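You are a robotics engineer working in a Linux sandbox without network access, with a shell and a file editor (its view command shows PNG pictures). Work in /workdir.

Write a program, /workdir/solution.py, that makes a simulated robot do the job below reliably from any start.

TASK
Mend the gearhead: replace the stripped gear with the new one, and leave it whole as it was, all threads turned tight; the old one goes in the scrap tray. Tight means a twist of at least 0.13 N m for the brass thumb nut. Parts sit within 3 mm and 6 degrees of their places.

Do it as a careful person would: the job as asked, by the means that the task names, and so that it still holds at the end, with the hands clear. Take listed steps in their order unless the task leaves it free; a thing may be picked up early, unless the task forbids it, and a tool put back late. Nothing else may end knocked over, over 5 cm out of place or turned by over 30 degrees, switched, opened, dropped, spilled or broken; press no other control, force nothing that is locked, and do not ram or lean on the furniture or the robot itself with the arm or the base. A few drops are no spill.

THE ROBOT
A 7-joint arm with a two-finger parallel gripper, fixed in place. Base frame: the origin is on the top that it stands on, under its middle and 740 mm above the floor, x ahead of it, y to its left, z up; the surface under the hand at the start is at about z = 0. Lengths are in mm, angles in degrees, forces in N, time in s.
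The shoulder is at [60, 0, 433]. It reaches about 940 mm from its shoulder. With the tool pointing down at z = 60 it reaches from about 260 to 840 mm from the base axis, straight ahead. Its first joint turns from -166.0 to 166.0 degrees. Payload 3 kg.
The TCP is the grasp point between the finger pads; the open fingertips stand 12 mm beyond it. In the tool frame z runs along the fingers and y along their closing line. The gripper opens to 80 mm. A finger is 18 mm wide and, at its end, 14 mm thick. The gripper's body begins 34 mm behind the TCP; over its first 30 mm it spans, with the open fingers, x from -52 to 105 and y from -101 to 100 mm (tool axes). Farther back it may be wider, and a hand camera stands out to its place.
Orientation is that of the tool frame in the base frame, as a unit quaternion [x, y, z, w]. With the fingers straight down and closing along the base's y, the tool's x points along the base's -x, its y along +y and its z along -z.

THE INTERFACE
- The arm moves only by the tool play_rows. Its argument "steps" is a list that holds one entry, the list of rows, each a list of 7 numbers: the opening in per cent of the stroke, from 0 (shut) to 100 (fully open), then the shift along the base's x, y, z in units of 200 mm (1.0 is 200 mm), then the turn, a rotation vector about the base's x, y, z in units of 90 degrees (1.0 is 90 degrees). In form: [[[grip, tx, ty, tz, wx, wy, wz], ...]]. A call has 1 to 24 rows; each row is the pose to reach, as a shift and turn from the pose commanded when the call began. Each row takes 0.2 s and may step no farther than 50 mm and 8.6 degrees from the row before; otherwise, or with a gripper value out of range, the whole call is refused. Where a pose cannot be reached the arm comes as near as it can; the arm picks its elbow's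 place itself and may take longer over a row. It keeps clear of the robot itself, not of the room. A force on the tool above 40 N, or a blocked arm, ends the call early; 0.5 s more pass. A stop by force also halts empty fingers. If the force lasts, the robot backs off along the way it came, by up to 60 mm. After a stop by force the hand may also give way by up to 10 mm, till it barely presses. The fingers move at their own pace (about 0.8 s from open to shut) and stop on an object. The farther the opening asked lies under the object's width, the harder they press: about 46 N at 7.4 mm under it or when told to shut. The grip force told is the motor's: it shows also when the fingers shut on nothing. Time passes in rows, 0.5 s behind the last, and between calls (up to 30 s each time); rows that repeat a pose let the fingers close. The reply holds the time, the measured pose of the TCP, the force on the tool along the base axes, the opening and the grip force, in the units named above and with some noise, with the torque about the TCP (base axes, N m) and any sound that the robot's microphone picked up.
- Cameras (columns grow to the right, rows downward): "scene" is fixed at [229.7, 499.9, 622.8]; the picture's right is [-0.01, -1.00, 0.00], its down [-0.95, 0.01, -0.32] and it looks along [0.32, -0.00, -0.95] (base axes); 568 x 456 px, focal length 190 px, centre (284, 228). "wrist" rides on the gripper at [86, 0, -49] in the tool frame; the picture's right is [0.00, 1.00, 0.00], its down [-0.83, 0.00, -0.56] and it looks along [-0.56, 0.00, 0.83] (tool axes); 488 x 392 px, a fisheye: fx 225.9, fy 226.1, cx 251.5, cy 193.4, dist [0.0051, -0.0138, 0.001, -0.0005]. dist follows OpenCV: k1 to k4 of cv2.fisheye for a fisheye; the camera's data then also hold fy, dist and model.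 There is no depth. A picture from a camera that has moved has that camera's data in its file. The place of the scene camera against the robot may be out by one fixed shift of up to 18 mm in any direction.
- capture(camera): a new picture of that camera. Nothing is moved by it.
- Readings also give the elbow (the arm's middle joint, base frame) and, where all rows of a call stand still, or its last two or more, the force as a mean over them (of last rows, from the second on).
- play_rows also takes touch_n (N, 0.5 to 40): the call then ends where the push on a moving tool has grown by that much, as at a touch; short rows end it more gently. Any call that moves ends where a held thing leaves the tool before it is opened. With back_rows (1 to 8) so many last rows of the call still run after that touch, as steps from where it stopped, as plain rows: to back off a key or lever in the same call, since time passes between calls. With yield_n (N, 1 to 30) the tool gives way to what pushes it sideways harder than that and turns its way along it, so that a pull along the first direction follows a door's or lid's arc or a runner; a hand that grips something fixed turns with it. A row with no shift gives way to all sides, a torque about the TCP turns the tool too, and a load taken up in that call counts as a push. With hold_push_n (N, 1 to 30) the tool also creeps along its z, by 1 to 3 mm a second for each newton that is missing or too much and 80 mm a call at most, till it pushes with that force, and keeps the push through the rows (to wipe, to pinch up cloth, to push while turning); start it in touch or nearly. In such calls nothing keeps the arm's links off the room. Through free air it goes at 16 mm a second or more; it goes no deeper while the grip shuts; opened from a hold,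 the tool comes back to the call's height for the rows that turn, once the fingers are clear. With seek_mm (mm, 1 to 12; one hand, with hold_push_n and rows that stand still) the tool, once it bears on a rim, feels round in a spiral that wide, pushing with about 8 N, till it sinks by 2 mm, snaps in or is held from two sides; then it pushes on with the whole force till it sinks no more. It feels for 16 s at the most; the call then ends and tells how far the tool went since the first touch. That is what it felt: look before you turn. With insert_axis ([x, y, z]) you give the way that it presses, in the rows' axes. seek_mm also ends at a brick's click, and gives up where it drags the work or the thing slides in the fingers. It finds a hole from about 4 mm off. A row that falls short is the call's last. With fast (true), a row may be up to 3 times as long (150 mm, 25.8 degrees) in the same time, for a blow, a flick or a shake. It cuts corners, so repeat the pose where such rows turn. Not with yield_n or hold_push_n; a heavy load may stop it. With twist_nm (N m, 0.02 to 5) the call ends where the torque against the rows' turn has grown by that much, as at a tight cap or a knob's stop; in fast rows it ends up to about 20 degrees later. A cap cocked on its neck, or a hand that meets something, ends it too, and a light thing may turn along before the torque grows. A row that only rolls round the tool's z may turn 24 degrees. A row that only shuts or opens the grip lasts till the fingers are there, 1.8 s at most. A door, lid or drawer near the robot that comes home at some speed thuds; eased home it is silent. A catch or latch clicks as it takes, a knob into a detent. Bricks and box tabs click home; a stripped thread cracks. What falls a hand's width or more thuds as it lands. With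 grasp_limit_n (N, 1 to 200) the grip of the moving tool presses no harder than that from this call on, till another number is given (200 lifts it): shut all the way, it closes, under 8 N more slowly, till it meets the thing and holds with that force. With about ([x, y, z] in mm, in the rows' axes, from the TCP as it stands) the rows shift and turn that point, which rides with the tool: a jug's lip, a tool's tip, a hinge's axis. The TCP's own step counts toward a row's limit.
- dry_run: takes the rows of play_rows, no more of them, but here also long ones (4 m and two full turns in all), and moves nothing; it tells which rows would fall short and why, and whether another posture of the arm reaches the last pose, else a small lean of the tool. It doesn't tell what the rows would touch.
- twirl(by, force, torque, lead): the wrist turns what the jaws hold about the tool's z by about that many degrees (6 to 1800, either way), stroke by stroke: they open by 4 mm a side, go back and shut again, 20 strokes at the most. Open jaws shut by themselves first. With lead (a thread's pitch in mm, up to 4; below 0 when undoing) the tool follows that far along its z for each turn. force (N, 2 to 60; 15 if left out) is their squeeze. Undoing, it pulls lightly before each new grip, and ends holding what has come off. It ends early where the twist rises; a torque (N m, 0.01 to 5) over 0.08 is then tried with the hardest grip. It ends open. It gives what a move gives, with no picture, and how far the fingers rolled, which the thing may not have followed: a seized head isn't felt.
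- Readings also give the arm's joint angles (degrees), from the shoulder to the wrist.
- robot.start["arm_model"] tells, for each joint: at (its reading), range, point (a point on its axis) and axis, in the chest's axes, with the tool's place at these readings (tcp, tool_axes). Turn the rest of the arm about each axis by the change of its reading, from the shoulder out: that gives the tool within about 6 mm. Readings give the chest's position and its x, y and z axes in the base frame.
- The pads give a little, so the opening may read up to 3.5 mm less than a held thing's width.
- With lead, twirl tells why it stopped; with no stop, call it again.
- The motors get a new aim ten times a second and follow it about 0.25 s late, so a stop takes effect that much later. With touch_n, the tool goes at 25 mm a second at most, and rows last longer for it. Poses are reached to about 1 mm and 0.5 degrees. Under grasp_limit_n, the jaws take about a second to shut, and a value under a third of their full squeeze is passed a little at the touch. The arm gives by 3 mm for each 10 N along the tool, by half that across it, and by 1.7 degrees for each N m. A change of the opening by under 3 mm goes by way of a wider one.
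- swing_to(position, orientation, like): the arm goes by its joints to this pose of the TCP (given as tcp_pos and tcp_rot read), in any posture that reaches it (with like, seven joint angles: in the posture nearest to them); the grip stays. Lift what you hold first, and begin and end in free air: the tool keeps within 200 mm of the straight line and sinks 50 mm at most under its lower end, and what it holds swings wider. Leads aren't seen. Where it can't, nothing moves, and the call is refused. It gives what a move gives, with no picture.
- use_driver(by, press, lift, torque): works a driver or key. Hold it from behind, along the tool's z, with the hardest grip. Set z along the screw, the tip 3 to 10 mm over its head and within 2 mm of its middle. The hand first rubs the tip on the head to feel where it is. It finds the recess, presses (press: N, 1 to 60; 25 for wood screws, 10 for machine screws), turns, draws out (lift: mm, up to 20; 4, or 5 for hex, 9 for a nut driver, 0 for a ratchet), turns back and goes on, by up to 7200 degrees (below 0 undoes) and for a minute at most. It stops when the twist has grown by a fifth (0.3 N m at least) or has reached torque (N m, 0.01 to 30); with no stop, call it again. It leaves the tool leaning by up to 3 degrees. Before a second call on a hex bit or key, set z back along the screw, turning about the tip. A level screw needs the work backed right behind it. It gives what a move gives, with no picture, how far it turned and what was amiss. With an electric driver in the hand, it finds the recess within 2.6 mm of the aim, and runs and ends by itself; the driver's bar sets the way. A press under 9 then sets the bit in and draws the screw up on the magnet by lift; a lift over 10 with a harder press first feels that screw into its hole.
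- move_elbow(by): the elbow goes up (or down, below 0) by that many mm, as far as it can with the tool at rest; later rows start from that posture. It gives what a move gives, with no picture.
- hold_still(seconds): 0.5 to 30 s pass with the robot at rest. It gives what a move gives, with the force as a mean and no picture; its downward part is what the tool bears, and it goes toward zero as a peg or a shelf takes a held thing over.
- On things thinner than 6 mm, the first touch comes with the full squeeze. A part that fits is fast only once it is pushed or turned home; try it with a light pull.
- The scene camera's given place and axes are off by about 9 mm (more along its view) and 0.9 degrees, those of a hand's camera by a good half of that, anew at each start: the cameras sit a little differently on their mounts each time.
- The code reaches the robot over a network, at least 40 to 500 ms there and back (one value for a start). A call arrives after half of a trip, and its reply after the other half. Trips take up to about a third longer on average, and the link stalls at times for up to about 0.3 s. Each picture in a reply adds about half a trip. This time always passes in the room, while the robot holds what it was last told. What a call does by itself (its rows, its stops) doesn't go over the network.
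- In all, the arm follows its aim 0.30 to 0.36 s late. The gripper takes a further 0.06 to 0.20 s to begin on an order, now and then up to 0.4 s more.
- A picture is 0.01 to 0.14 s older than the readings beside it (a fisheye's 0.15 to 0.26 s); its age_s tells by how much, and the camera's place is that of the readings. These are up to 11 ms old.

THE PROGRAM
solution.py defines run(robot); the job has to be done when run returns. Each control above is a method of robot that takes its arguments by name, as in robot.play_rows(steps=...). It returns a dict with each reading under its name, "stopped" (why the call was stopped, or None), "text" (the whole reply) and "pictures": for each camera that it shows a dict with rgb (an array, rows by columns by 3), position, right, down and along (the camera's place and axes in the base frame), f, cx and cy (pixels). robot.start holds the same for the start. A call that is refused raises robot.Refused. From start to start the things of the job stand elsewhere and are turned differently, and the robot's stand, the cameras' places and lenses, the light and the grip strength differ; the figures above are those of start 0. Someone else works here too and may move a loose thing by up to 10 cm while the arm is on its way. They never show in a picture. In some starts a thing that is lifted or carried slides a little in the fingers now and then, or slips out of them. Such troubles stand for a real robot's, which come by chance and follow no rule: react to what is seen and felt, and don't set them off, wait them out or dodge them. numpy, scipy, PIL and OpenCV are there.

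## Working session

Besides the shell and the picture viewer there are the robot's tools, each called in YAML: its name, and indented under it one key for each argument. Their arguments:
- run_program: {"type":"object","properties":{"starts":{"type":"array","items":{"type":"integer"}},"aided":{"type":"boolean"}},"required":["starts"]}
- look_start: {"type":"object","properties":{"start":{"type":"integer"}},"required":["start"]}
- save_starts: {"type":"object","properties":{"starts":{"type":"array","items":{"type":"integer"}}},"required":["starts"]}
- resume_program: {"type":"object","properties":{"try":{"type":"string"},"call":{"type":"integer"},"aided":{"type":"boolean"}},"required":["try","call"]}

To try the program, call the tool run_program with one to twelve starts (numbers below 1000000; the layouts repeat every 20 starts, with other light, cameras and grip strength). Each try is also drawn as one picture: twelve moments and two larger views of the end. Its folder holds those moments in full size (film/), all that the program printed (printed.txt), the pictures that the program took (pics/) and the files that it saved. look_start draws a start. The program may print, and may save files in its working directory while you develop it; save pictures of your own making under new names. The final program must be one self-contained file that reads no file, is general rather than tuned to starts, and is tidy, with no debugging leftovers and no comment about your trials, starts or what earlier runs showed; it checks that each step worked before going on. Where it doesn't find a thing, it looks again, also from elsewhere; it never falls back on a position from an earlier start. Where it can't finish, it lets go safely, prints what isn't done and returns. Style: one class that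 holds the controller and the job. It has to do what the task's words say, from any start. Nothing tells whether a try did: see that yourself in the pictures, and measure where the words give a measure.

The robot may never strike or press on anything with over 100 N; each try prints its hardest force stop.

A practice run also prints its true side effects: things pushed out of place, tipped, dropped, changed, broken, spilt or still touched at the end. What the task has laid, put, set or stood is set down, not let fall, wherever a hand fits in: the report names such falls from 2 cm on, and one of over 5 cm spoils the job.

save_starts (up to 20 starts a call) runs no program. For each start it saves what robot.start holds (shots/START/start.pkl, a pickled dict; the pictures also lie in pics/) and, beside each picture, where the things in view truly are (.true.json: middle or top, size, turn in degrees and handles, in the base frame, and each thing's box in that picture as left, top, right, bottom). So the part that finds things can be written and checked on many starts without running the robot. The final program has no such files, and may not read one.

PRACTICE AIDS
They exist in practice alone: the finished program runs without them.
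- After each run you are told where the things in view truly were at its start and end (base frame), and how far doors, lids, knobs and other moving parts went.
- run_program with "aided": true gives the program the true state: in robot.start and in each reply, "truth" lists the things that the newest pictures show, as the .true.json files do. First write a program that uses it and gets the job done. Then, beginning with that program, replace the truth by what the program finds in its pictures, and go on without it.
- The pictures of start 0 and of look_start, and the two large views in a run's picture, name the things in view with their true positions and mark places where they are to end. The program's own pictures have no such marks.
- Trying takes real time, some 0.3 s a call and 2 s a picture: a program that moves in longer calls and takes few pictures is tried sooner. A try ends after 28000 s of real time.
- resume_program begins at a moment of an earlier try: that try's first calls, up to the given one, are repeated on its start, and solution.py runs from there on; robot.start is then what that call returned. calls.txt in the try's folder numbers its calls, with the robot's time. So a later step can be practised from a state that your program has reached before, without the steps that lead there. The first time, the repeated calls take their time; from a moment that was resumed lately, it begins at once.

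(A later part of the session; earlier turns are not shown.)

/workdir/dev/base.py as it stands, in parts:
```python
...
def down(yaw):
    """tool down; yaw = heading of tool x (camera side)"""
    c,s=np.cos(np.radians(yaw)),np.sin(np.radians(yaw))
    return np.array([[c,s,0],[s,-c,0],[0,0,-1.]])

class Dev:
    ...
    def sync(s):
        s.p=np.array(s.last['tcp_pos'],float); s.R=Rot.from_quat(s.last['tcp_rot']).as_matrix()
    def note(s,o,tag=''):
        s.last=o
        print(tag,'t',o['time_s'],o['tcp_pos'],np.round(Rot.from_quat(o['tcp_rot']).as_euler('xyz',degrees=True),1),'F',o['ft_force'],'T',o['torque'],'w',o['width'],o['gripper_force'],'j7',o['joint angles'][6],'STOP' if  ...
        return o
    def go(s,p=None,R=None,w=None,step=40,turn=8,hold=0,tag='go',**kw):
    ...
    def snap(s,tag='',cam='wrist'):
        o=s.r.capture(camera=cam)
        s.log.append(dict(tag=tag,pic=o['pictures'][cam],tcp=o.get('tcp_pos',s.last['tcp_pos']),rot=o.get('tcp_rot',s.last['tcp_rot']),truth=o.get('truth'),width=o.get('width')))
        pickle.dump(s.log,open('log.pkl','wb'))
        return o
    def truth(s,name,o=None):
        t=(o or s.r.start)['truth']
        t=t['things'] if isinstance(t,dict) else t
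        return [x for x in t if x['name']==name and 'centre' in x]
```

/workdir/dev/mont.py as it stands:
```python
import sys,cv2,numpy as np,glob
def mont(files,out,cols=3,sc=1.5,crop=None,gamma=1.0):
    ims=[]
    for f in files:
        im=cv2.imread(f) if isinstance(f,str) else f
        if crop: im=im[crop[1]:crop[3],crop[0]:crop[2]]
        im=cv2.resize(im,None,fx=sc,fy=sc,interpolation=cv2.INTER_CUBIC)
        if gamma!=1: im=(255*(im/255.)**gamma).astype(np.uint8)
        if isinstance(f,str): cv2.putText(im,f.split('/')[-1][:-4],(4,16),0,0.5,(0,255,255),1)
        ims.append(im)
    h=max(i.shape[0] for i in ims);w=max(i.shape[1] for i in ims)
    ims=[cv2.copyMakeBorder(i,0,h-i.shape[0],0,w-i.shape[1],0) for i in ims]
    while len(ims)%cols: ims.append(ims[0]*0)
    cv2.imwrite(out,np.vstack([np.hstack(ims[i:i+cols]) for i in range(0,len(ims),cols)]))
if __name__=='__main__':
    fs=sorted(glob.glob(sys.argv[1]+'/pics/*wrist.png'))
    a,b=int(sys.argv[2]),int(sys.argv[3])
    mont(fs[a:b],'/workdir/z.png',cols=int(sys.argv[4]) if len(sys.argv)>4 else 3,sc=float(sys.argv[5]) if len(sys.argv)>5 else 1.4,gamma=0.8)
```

View /workdir/z.png

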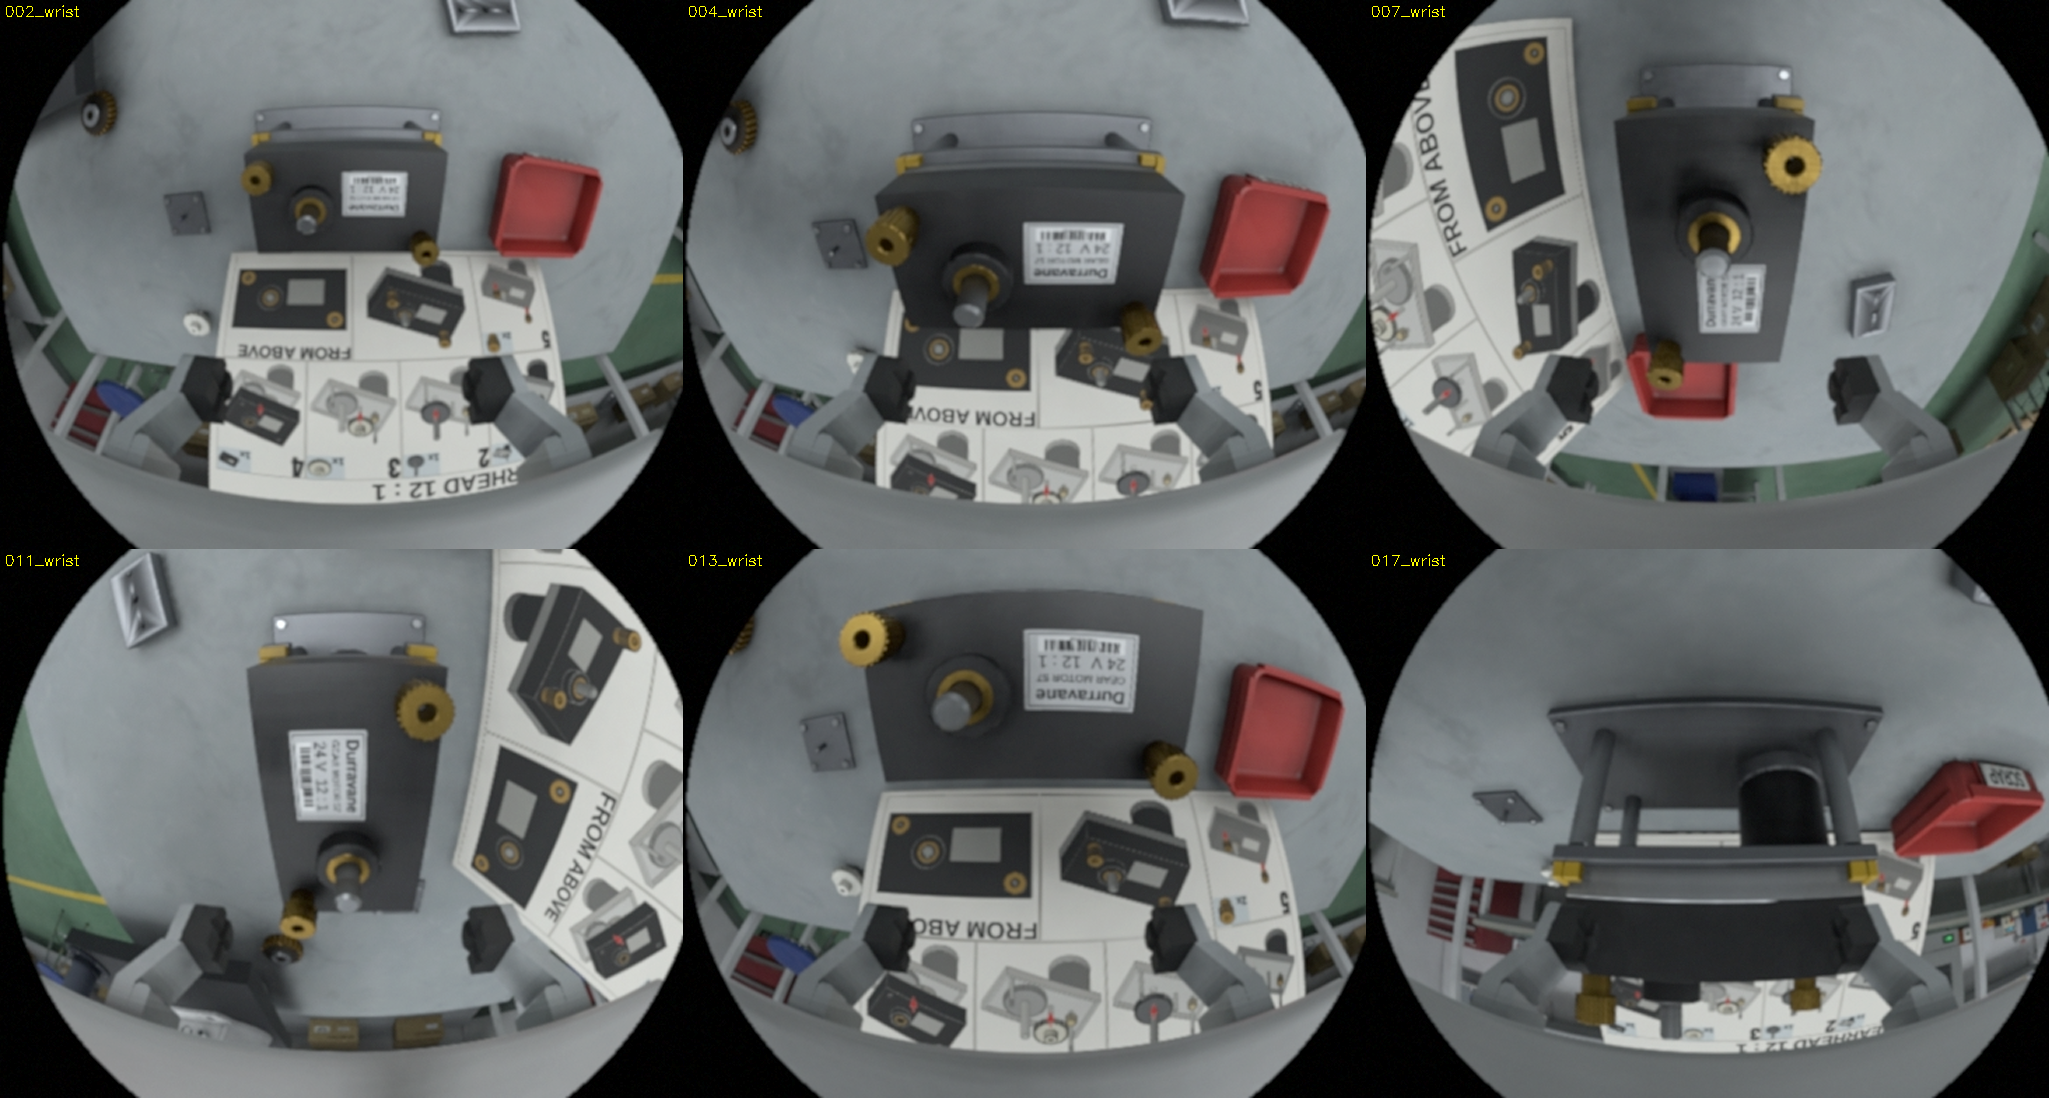

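```bash
cd /workdir; python3 dev/mont.py runs/003_start0 7 14 4 1.1; python3 -c "
import cv2,numpy as np
f=lambda n:cv2.imread(f'/workdir/runs/003_start0/pics/{n}_wrist.png')
a=cv2.resize(f('024')[::-1,::-1],None,fx=3,fy=3,interpolation=cv2.INTER_CUBIC)
cv2.imwrite('z2.png',a)"
```

```text
(no output)
```

View /workdir/z.png

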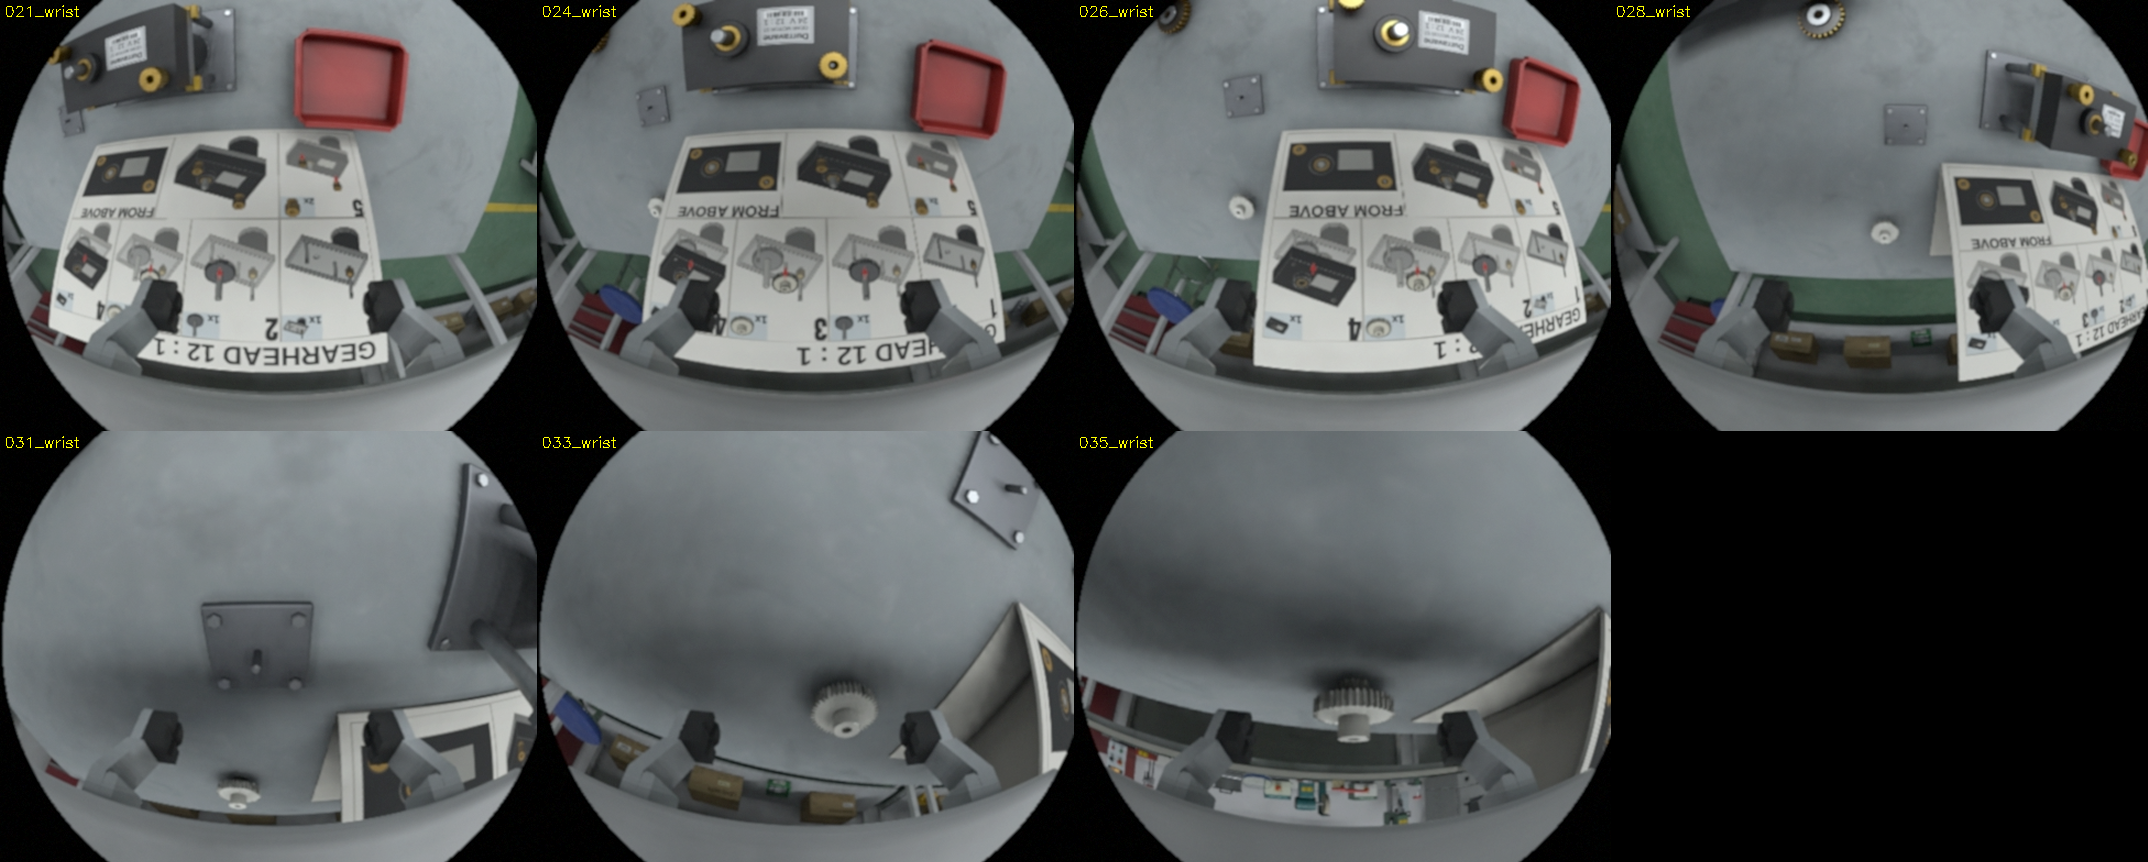

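View /workdir/z2.png

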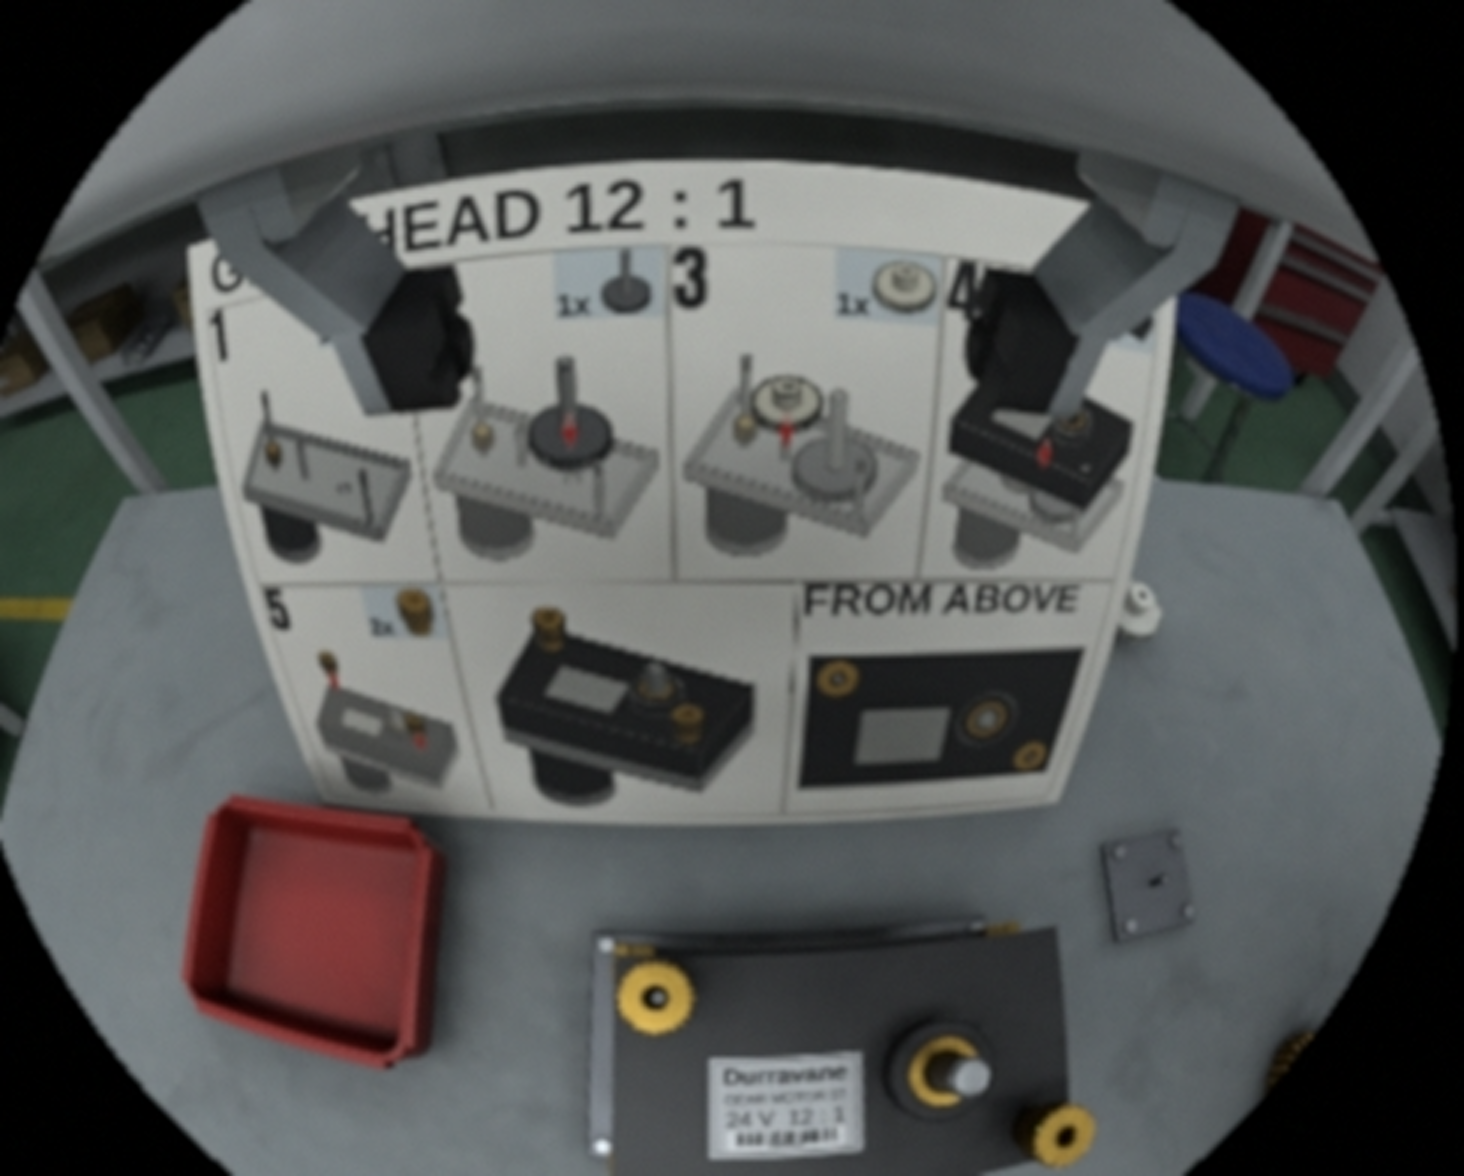

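```bash
cd /workdir; cat > dev/e2.py <<'EOF'
def run(robot):
    d=Dev(robot)
    np.set_printoptions(suppress=True)
    R=down(225)
    d.go([297,536,230],R,w=34,hold=2)
    d.go([297,536,175],R,hold=2); d.snap()
    d.go([297,536,163],R,hold=2,step=10); d.snap()
    for i in range(4):
        o=d.note(robot.twirl(by=-720,force=25,lead=-1.0),'twirl'); print(o['text']); d.sync()
        o=d.snap(); print(d.truth('brass thumb nut',o))
EOF
cat dev/base.py dev/e2.py > solution.py
```

```text
(no output)
```

run_program:
  starts: [0]
  aided: true

```text
start 0: the program ran to its end; ended at 211 s after 13 calls; force stops 0; side effects: rw nut0 is still touched; picture: runs/004_start0/film.png
truly, at the start (base frame, mm): steel output gear middle [270.0, 457.0, 134.0], turned -90.0 degrees; new gear middle [509.0, 240.0, 17.0], turned -29.0 degrees; gearhead cover middle [270.0, 480.0, 130.0], turned -90.0 degrees; brass thumb nut middle [297.0, 536.0, 153.0], turned -90.0 degrees; brass thumb nut middle [243.0, 424.0, 153.0], turned -90.0 degrees; scrap tray top [310.0, 730.0, 4.0], turned -90.0 degrees; gearhead case middle [270.0, 480.0, 83.0], turned -90.0 degrees; mounting block middle [90.0, 620.0, 10.0], turned -77.0 degrees; leaflet middle [483.0, 536.0, 133.0], turned -90.0 degrees; scrap tray middle [310.0, 730.0, 20.0], turned -90.0 degrees
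truly, at the end (base frame, mm): new gear middle [509.0, 240.0, 17.0], turned -29.0 degrees; gearhead cover middle [270.0, 480.0, 130.0], turned -90.0 degrees; brass thumb nut middle [297.0, 536.0, 165.0], turned 150.0 degrees; brass thumb nut middle [243.0, 424.0, 153.0], turned -90.0 degrees; scrap tray top [310.0, 730.0, 4.0], turned -90.0 degrees; gearhead case middle [270.0, 480.0, 83.0], turned -90.0 degrees; leaflet middle [483.0, 536.0, 133.0], turned -90.0 degrees; scrap tray middle [310.0, 730.0, 20.0], turned -90.0 degrees; mounting block middle [90.0, 620.0, 10.0], turned -77.0 degrees; dirty worm wheel middle [170.0, 160.0, 14.0], turned -77.0 degrees
.2, -0.2] T [0.0, 0.0, -0.01] w 29.5 0.1 j7 -128.5  
time_s: 125.1
tcp_pos: [297.0, 536.5, 166.8]
tcp_rot: [0.925, 0.38, 0.004, 0.005]
ft_force: [0.6, -0.2, -0.2]
mean force: [-0.04, -0.27, 0.04]
torque: [0.0, 0.0, -0.01]
width: 29.5
gripper_force: 0.1
joint angles: [22.8, 42.0, 43.7, 115.7, -46.1, 41.1, -128.5]
elbow: [273.9, 155.6, 626.8]
chest position: [-0.0, 0.0, 433.1]
chest axes: [[1.0, 0.0, 0.0], [0.0, 1.0, 0.0], [0.0, 0.0, 1.0]]
fingers rolled: -720.0
strokes: 5
[{'name': 'brass thumb nut', 'centre': [297.0, 536.0, 157.0], 'size': [20.0, 19.0, 24.0], 'yaw': -100.0, 'tilt': 0, 'foot_top_z': [145.0, 169.0]}, {'name': 'brass thumb nut', 'centre': [243.0, 424.0, 153.0], 'size': [20.0, 19.0, 24.0], 'yaw': -90.0, 'tilt': 0, 'foot_top_z': [141.0, 165.0]}]
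twirl t 191.0 [296.6, 536.2, 169.4] [179.3  -0.3  44.5] F [0.4, -1.0, 0.0] T [0.02, 0.02, 0.0] w 29.5 0.2 j7 -128.2  
time_s: 191.0
tcp_pos: [296.6, 536.2, 169.4]
tcp_rot: [0.926, 0.379, 0.005, 0.005]
ft_force: [0.4, -1.0, 0.0]
mean force: [0.08, 0.05, 0.06]
torque: [0.02, 0.02, 0.0]
width: 29.5
gripper_force: 0.2
joint angles: [22.2, 42.0, 44.3, 115.8, -46.3, 41.4, -128.2]
elbow: [275.1, 149.3, 627.2]
chest position: [-0.0, 0.0, 433.1]
chest axes: [[1.0, 0.0, 0.0], [0.0, 1.0, 0.0], [0.0, 0.0, 1.0]]
fingers rolled: -720.0
strokes: 5
[{'name': 'brass thumb nut', 'centre': [297.0, 536.0, 159.0], 'size': [20.0, 19.0, 24.0], 'yaw': -99.0, 'tilt': 0, 'foot_top_z': [147.0, 171.0]}, {'name': 'brass thumb nut', 'centre': [243.0, 424.0, 153.0], 'size': [20.0, 19.0, 24.0], 'yaw': -90.0, 'tilt': 0, 'foot_top_z': [141.0, 165.0]}]
twirl t 210.9 [296.9, 536.6, 175.1] [179.6   0.7 114.3] F [-0.6, 0.5, -0.6] T [-0.03, 0.0, 0.0] w 18.5 22.4 j7 -193.0 STOP it has come off its thread and is still held
time_s: 210.9
tcp_pos: [296.9, 536.6, 175.1]
tcp_rot: [0.542, 0.84, 0.0, 0.007]
ft_force: [-0.6, 0.5, -0.6]
torque: [-0.03, 0.0, 0.0]
width: 18.5
gripper_force: 22.4
joint angles: [14.0, 48.2, 54.2, 114.7, -56.0, 48.1, -193.0]
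elbow: [303.7, 131.5, 609.8]
chest position: [-0.0, 0.0, 433.1]
chest axes: [[1.0, 0.0, 0.0], [0.0, 1.0, 0.0], [0.0, 0.0, 1.0]]
fingers rolled: -250.0
strokes: 2
stopped: it has come off its thread and is still held
[{'name': 'brass thumb nut', 'centre': [297.0, 536.0, 165.0], 'size': [20.0, 19.0, 24.0], 'yaw': 150.0, 'tilt': 2, 'foot_top_z': [153.0, 177.0]}, {'name': 'brass thumb nut', 'centre': [243.0, 424.0, 153.0], 'size': [20.0, 19.0, 24.0], 'yaw': -90.0, 'tilt': 0, 'foot_top_z': [141.0, 165.0]}]
```

```bash
cd /workdir; r=$(ls -d runs/*|tail -1); cat $r/printed.txt | grep -v chest; python3 dev/mont.py $r 1 7
```

```text
go t 2.5 [296.3, 538.7, 227.5] [ 179.9   -0.1 -135. ] F [-0.2, -0.1, 1.1] T [-0.03, 0.02, 0.03] w 33.9 0.0 j7 21.1  
go t 4.2 [297.2, 537.3, 173.3] [ 179.8   -0.2 -135.1] F [-0.4, 0.6, 0.3] T [0.05, -0.02, 0.03] w 33.9 0.0 j7 21.1  
go t 6.2 [297.0, 537.4, 162.5] [ 179.8   -0.2 -135.1] F [0.4, -1.0, -0.4] T [-0.02, -0.03, 0.04] w 33.9 0.1 j7 21.1  
twirl t 61.6 [296.8, 536.4, 164.8] [179.6   0.2  45.2] F [0.1, 0.4, 0.0] T [0.02, 0.01, 0.01] w 30.7 0.1 j7 -130.7  
time_s: 61.6
tcp_pos: [296.8, 536.4, 164.8]
tcp_rot: [0.923, 0.384, 0.0, 0.004]
ft_force: [0.1, 0.4, 0.0]
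mean force: [-0.09, 0.01, -0.09]
torque: [0.02, 0.01, 0.01]
width: 30.7
gripper_force: 0.1
joint angles: [24.7, 41.2, 41.5, 115.7, -43.4, 40.0, -130.7]
elbow: [269.7, 154.9, 630.5]
fingers rolled: -720.0
strokes: 5
[{'name': 'brass thumb nut', 'centre': [297.0, 536.0, 155.0], 'size': [20.0, 19.0, 24.0], 'yaw': -99.0, 'tilt': 0, 'foot_top_z': [143.0, 167.0]}, {'name': 'brass thumb nut', 'centre': [243.0, 424.0, 153.0], 'size': [20.0, 19.0, 24.0], 'yaw': -90.0, 'tilt': 0, 'foot_top_z': [141.0, 165.0]}]
twirl t 125.1 [297.0, 536.5, 166.8] [179.3  -0.2  44.7] F [0.6, -0.2, -0.2] T [0.0, 0.0, -0.01] w 29.5 0.1 j7 -128.5  
time_s: 125.1
tcp_pos: [297.0, 536.5, 166.8]
tcp_rot: [0.925, 0.38, 0.004, 0.005]
ft_force: [0.6, -0.2, -0.2]
mean force: [-0.04, -0.27, 0.04]
torque: [0.0, 0.0, -0.01]
width: 29.5
gripper_force: 0.1
joint angles: [22.8, 42.0, 43.7, 115.7, -46.1, 41.1, -128.5]
elbow: [273.9, 155.6, 626.8]
fingers rolled: -720.0
strokes: 5
[{'name': 'brass thumb nut', 'centre': [297.0, 536.0, 157.0], 'size': [20.0, 19.0, 24.0], 'yaw': -100.0, 'tilt': 0, 'foot_top_z': [145.0, 169.0]}, {'name': 'brass thumb nut', 'centre': [243.0, 424.0, 153.0], 'size': [20.0, 19.0, 24.0], 'yaw': -90.0, 'tilt': 0, 'foot_top_z': [141.0, 165.0]}]
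twirl t 191.0 [296.6, 536.2, 169.4] [179.3  -0.3  44.5] F [0.4, -1.0, 0.0] T [0.02, 0.02, 0.0] w 29.5 0.2 j7 -128.2  
time_s: 191.0
tcp_pos: [296.6, 536.2, 169.4]
tcp_rot: [0.926, 0.379, 0.005, 0.005]
ft_force: [0.4, -1.0, 0.0]
mean force: [0.08, 0.05, 0.06]
torque: [0.02, 0.02, 0.0]
width: 29.5
gripper_force: 0.2
joint angles: [22.2, 42.0, 44.3, 115.8, -46.3, 41.4, -128.2]
elbow: [275.1, 149.3, 627.2]
fingers rolled: -720.0
strokes: 5
[{'name': 'brass thumb nut', 'centre': [297.0, 536.0, 159.0], 'size': [20.0, 19.0, 24.0], 'yaw': -99.0, 'tilt': 0, 'foot_top_z': [147.0, 171.0]}, {'name': 'brass thumb nut', 'centre': [243.0, 424.0, 153.0], 'size': [20.0, 19.0, 24.0], 'yaw': -90.0, 'tilt': 0, 'foot_top_z': [141.0, 165.0]}]
twirl t 210.9 [296.9, 536.6, 175.1] [179.6   0.7 114.3] F [-0.6, 0.5, -0.6] T [-0.03, 0.0, 0.0] w 18.5 22.4 j7 -193.0 STOP it has come off its thread and is still held
time_s: 210.9
tcp_pos: [296.9, 536.6, 175.1]
tcp_rot: [0.542, 0.84, 0.0, 0.007]
ft_force: [-0.6, 0.5, -0.6]
torque: [-0.03, 0.0, 0.0]
width: 18.5
gripper_force: 22.4
joint angles: [14.0, 48.2, 54.2, 114.7, -56.0, 48.1, -193.0]
elbow: [303.7, 131.5, 609.8]
fingers rolled: -250.0
strokes: 2
stopped: it has come off its thread and is still held
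[{'name': 'brass thumb nut', 'centre': [297.0, 536.0, 165.0], 'size': [20.0, 19.0, 24.0], 'yaw': 150.0, 'tilt': 2, 'foot_top_z': [153.0, 177.0]}, {'name': 'brass thumb nut', 'centre': [243.0, 424.0, 153.0], 'size': [20.0, 19.0, 24.0], 'yaw': -90.0, 'tilt': 0, 'foot_top_z': [141.0, 165.0]}]
```

View /workdir/z.png

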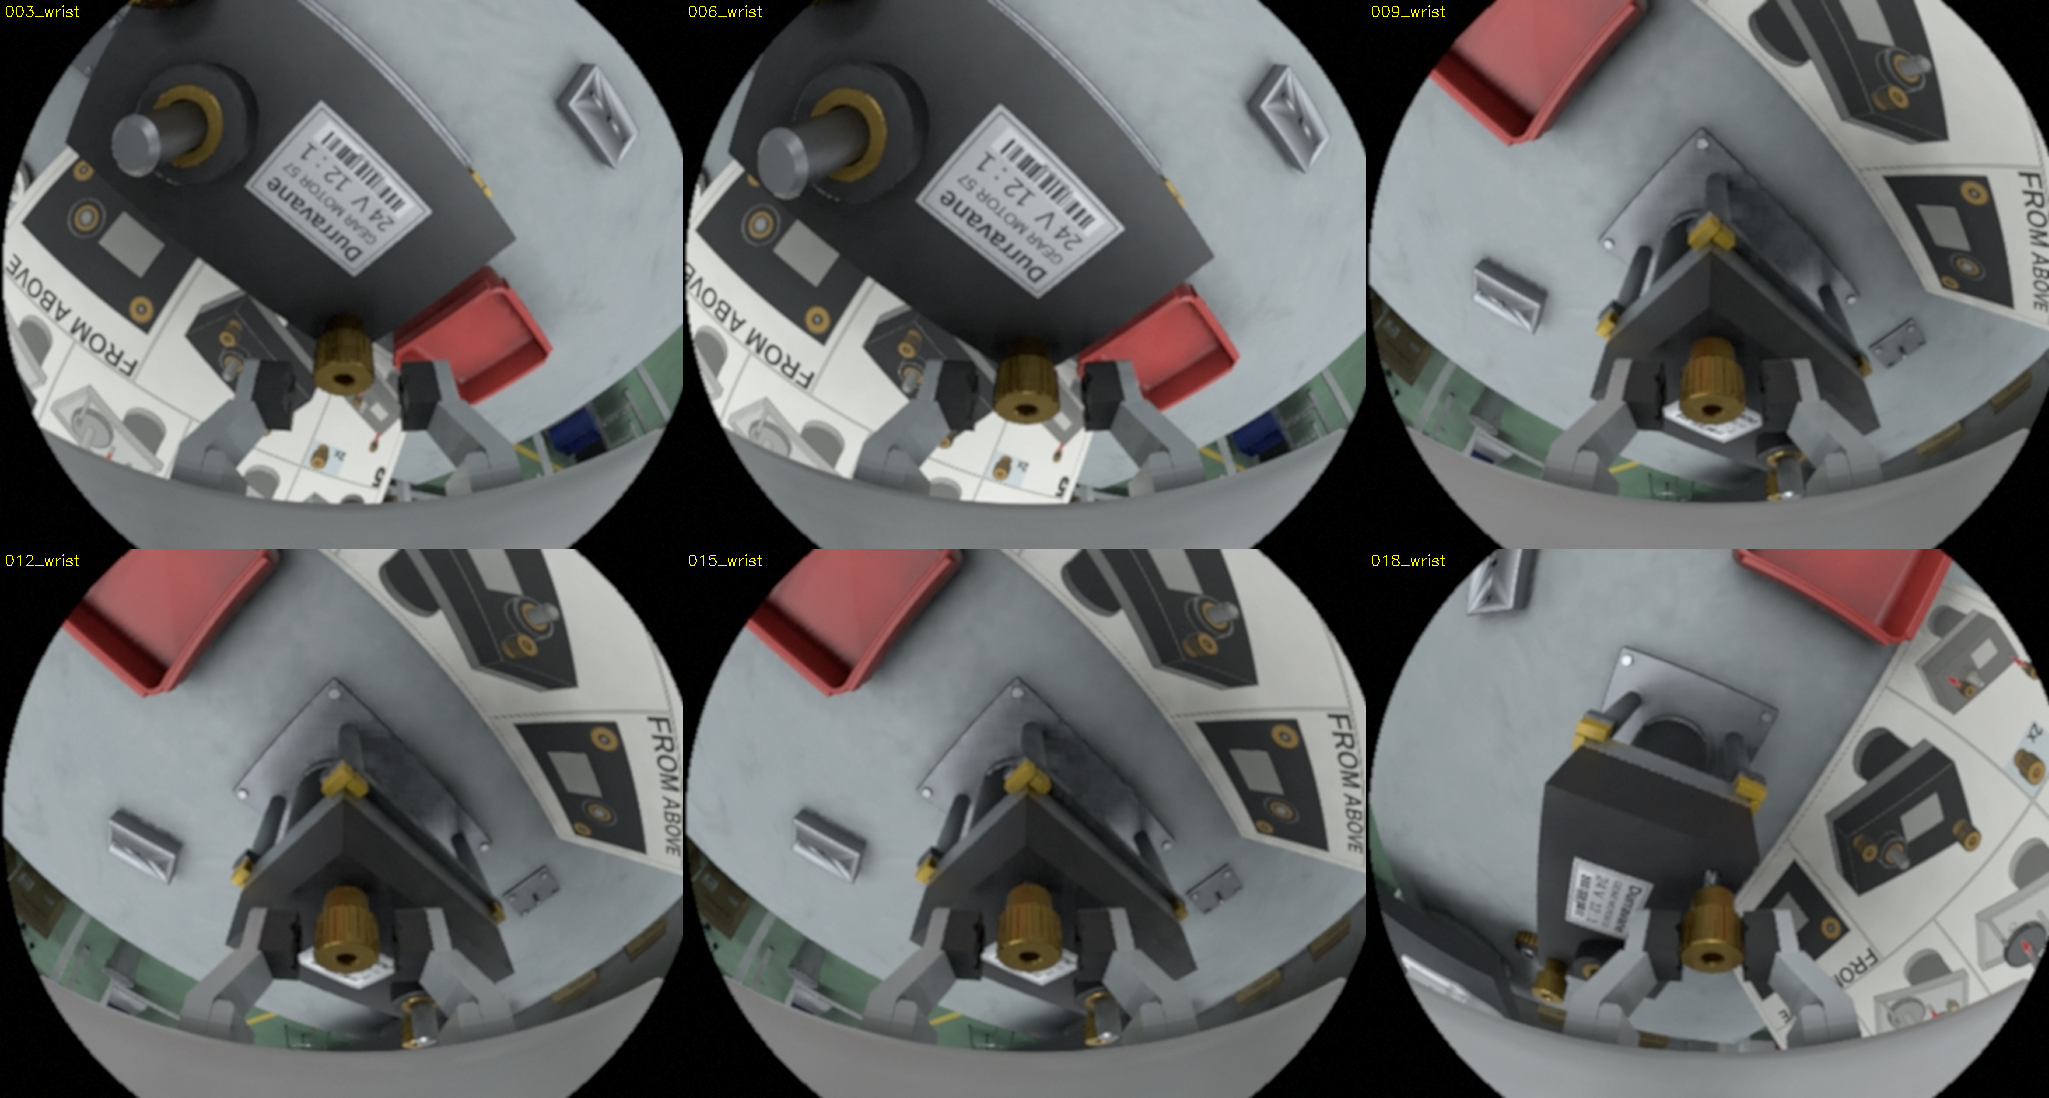

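```bash
cd /workdir; cat > dev/e3.py <<'EOF'
def run(robot):
    d=Dev(robot)
    np.set_printoptions(suppress=True)
    R=down(200)
    for n,park in (([297,536],[150,500]),([243,424],[150,440])):
        d.go([*n,230],R,w=34,hold=2)
        d.go([*n,175],R,hold=2)
        d.go([*n,163],R,hold=2,step=10); d.snap()
        for i in range(3):
            o=d.note(robot.twirl(by=-1800,force=25,lead=-1.0),'twirl'); print(o['fingers rolled'],o['strokes'],o['joint angles']); d.sync()
            if o['stopped']: break
        o=d.snap(); print(d.truth('brass thumb nut',o))
        d.go(d.p+[0,0,50],w=0,grasp_limit_n=25)
        d.go([*park,230],R,hold=2); 
        d.go([*park,40],R,hold=2); d.snap()
        d.go([*park,15],R,touch_n=3,step=5)
        d.go(w=34,hold=3)
        d.go([*park,60],hold=2); o=d.snap(); print(d.truth('brass thumb nut',o))
        d.go([*park,230])
    R=down(180)
    d.go([270,457,230],R,w=50,hold=2); d.snap()
    d.go([270,457,180],R,w=50,hold=2); d.snap()
    d.go([270,457,155],R,w=50,hold=2,step=10); d.snap()
    d.go(w=0,hold=8,grasp_limit_n=200); d.snap()
    d.note(robot.hold_still(seconds=1)); print(d.last['mean force'])
    d.go([270,457,165],step=3,hold=3); o=d.snap(); print(d.truth('gearhead cover',o))
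    d.go([270,457,200],step=5,hold=3); o=d.snap(); print(d.truth('gearhead cover',o))
    d.go([270,457,245],step=10,hold=3); o=d.snap(); print(d.truth('gearhead cover',o))
    d.note(robot.hold_still(seconds=2)); print(d.last['mean force'])
    d.snap(cam='scene')
    d.go([50,440,245],step=20,hold=3); o=d.snap(); print(d.truth('gearhead cover',o))
    d.go([50,440,70],step=20,hold=3); o=d.snap(); print(d.truth('gearhead cover',o))
    d.go([50,440,40],touch_n=4,step=5); o=d.snap(); print(d.truth('gearhead cover',o))
    d.go(w=50,hold=3)
    d.go([50,440,120],hold=2); o=d.snap(); print(d.truth('gearhead cover',o))
    d.go([50,440,230],w=80)
    d.go([300,480,220],hold=2); o=d.snap(); print(o['truth'])
    d.go([300,480,185],hold=2); o=d.snap()
    d.go([350,490,185],hold=2); o=d.snap()
    d.go([270,490,185],down(270),hold=2); o=d.snap()
    d.go([270,490,185],down(120),hold=2); o=d.snap()
EOF
cat dev/base.py dev/e3.py > solution.py
```

```text
(no output)
```

run_program:
  starts: [0]
  aided: true

```text
start 0: the program ran to its end; ended at 275 s after 69 calls; force stops 2, the hardest at 44 N; side effects: none; picture: runs/005_start0/film.png
truly, at the start (base frame, mm): steel output gear middle [270.0, 457.0, 134.0], turned -90.0 degrees; new gear middle [509.0, 240.0, 17.0], turned -29.0 degrees; gearhead cover middle [270.0, 480.0, 130.0], turned -90.0 degrees; brass thumb nut middle [297.0, 536.0, 153.0], turned -90.0 degrees; brass thumb nut middle [243.0, 424.0, 153.0], turned -90.0 degrees; scrap tray top [310.0, 730.0, 4.0], turned -90.0 degrees; gearhead case middle [270.0, 480.0, 83.0], turned -90.0 degrees; mounting block middle [90.0, 620.0, 10.0], turned -77.0 degrees; leaflet middle [483.0, 536.0, 133.0], turned -90.0 degrees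; scrap tray middle [310.0, 730.0, 20.0], turned -90.0 degrees
truly, at the end (base frame, mm): steel output gear middle [270.0, 457.0, 134.0], turned -90.0 degrees; new gear middle [509.0, 240.0, 17.0], turned -29.0 degrees; gearhead cover middle [270.0, 480.0, 130.0], turned -90.0 degrees; brass thumb nut middle [243.0, 424.0, 153.0], turned -90.0 degrees; scrap tray top [310.0, 730.0, 4.0], turned -90.0 degrees; gearhead case middle [270.0, 480.0, 83.0], turned -90.0 degrees; mounting block middle [90.0, 620.0, 10.0], turned -77.0 degrees; leaflet middle [483.0, 536.0, 133.0], turned -90.0 degrees; dirty worm wheel middle [170.0, 160.0, 14.0], turned -77.0 degrees; scrap tray middle [310.0, 730.0, 20.0], turned -90.0 degrees
.0, -0.03] w 50.1 0.0 j7 -175.6  
go t 259.8 [-63.9, 423.5, 118.6] [178.9   0.2 157.5] F [0.3, 0.7, -0.1] T [0.04, -0.01, 0.02] w 50.1 0.0 j7 -177.0  
[{'name': 'gearhead cover', 'centre': [270.0, 480.0, 130.0], 'size': [140.0, 80.0, 48.0], 'yaw': -90.0, 'tilt': 0, 'foot_top_z': [106.0, 154.0]}]
go t 261.6 [-66.1, 423.2, 228.0] [178.9   0.2 157.5] F [0.3, 0.5, -1.7] T [-0.02, 0.02, 0.03] w 80.1 0.1 j7 -180.0  
go t 264.3 [160.9, 460.4, 221.3] [178.8   0.3 157. ] F [0.5, 0.1, -0.3] T [0.01, -0.01, 0.02] w 80.1 0.1 j7 -208.9  
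[{'name': 'steel output gear', 'centre': [270.0, 457.0, 134.0], 'size': [54.0, 54.0, 84.0], 'yaw': -90.0, 'tilt': 0, 'foot_top_z': [93.0, 176.0]}, {'name': 'new gear', 'centre': [509.0, 240.0, 17.0], 'size': [46.0, 46.0, 34.0], 'yaw': -29.0, 'tilt': 0, 'foot_top_z': [0.0, 34.0]}, {'name': 'gearhead cover', 'centre': [270.0, 480.0, 130.0], 'size': [140.0, 80.0, 48.0], 'yaw': -90.0, 'tilt': 0, 'foot_top_z': [106.0, 154.0]}, {'name': 'brass thumb nut', 'centre': [234.0, 506.0, 18.0], 'size': [20.0, 19.0, 24.0], 'yaw': 49.0, 'tilt': 90, 'foot_top_z': [4.0, 31.0]}, {'name': 'brass thumb nut', 'centre': [243.0, 424.0, 153.0], 'size': [20.0, 19.0, 24.0], 'yaw': -90.0, 'tilt': 0, 'foot_top_z': [141.0, 165.0]}, {'name': 'scrap tray', 'top': [310.0, 730.0, 4.0], 'size': [124.0, 104.0], 'yaw': -90.0}, {'name': 'gearhead case', 'centre': [270.0, 480.0, 83.0], 'size': [140.0, 80.0, 140.0], 'yaw': -90.0, 'tilt': 0, 'foot_top_z': [13.0, 153.0]}, {'name': 'mounting block', 'centre': [90.0, 620.0, 10.0], 'size': [80.0, 50.0, 20.0], 'yaw': -77.0, 'tilt': 0, 'foot_top_z': [0.0, 20.0]}, {'name': 'leaflet', 'centre': [483.0, 536.0, 133.0], 'size': [420.0, 193.0, 265.0], 'yaw': -90.0, 'tilt': 0, 'foot_top_z': [0.0, 265.0]}, {'name': 'dirty worm wheel', 'centre': [170.0, 160.0, 14.0], 'size': [62.0, 59.0, 28.0], 'yaw': -77.0, 'tilt': 0, 'foot_top_z': [0.0, 28.0]}, {'name': 'scrap tray', 'centre': [310.0, 730.0, 20.0], 'size': [140.0, 120.0, 40.0], 'yaw': -90.0, 'tilt': 0, 'foot_top_z': [0.0, 40.0]}]
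go t 266.2 [160.3, 459.6, 186.4] [178.8   0.3 157. ] F [-0.7, 0.7, 0.0] T [0.01, 0.01, 0.02] w 80.1 0.1 j7 -208.4  
go t 267.7 [167.6, 461.7, 187.4] [178.8   0.3 156.5] F [0.5, 0.6, -0.2] T [0.0, 0.02, 0.01] w 80.1 0.1 j7 -208.8  
go t 269.1 [167.5, 461.7, 187.3] [178.7   0.4 156.5] F [0.1, 0.0, -0.3] T [-0.01, -0.02, 0.02] w 80.1 0.0 j7 -208.8  
go t 274.5 [168.6, 461.2, 186.6] [178.7   0.7   6.5] F [-0.5, -0.7, -0.2] T [0.05, 0.01, -0.01] w 80.1 0.1 j7 -60.3
```

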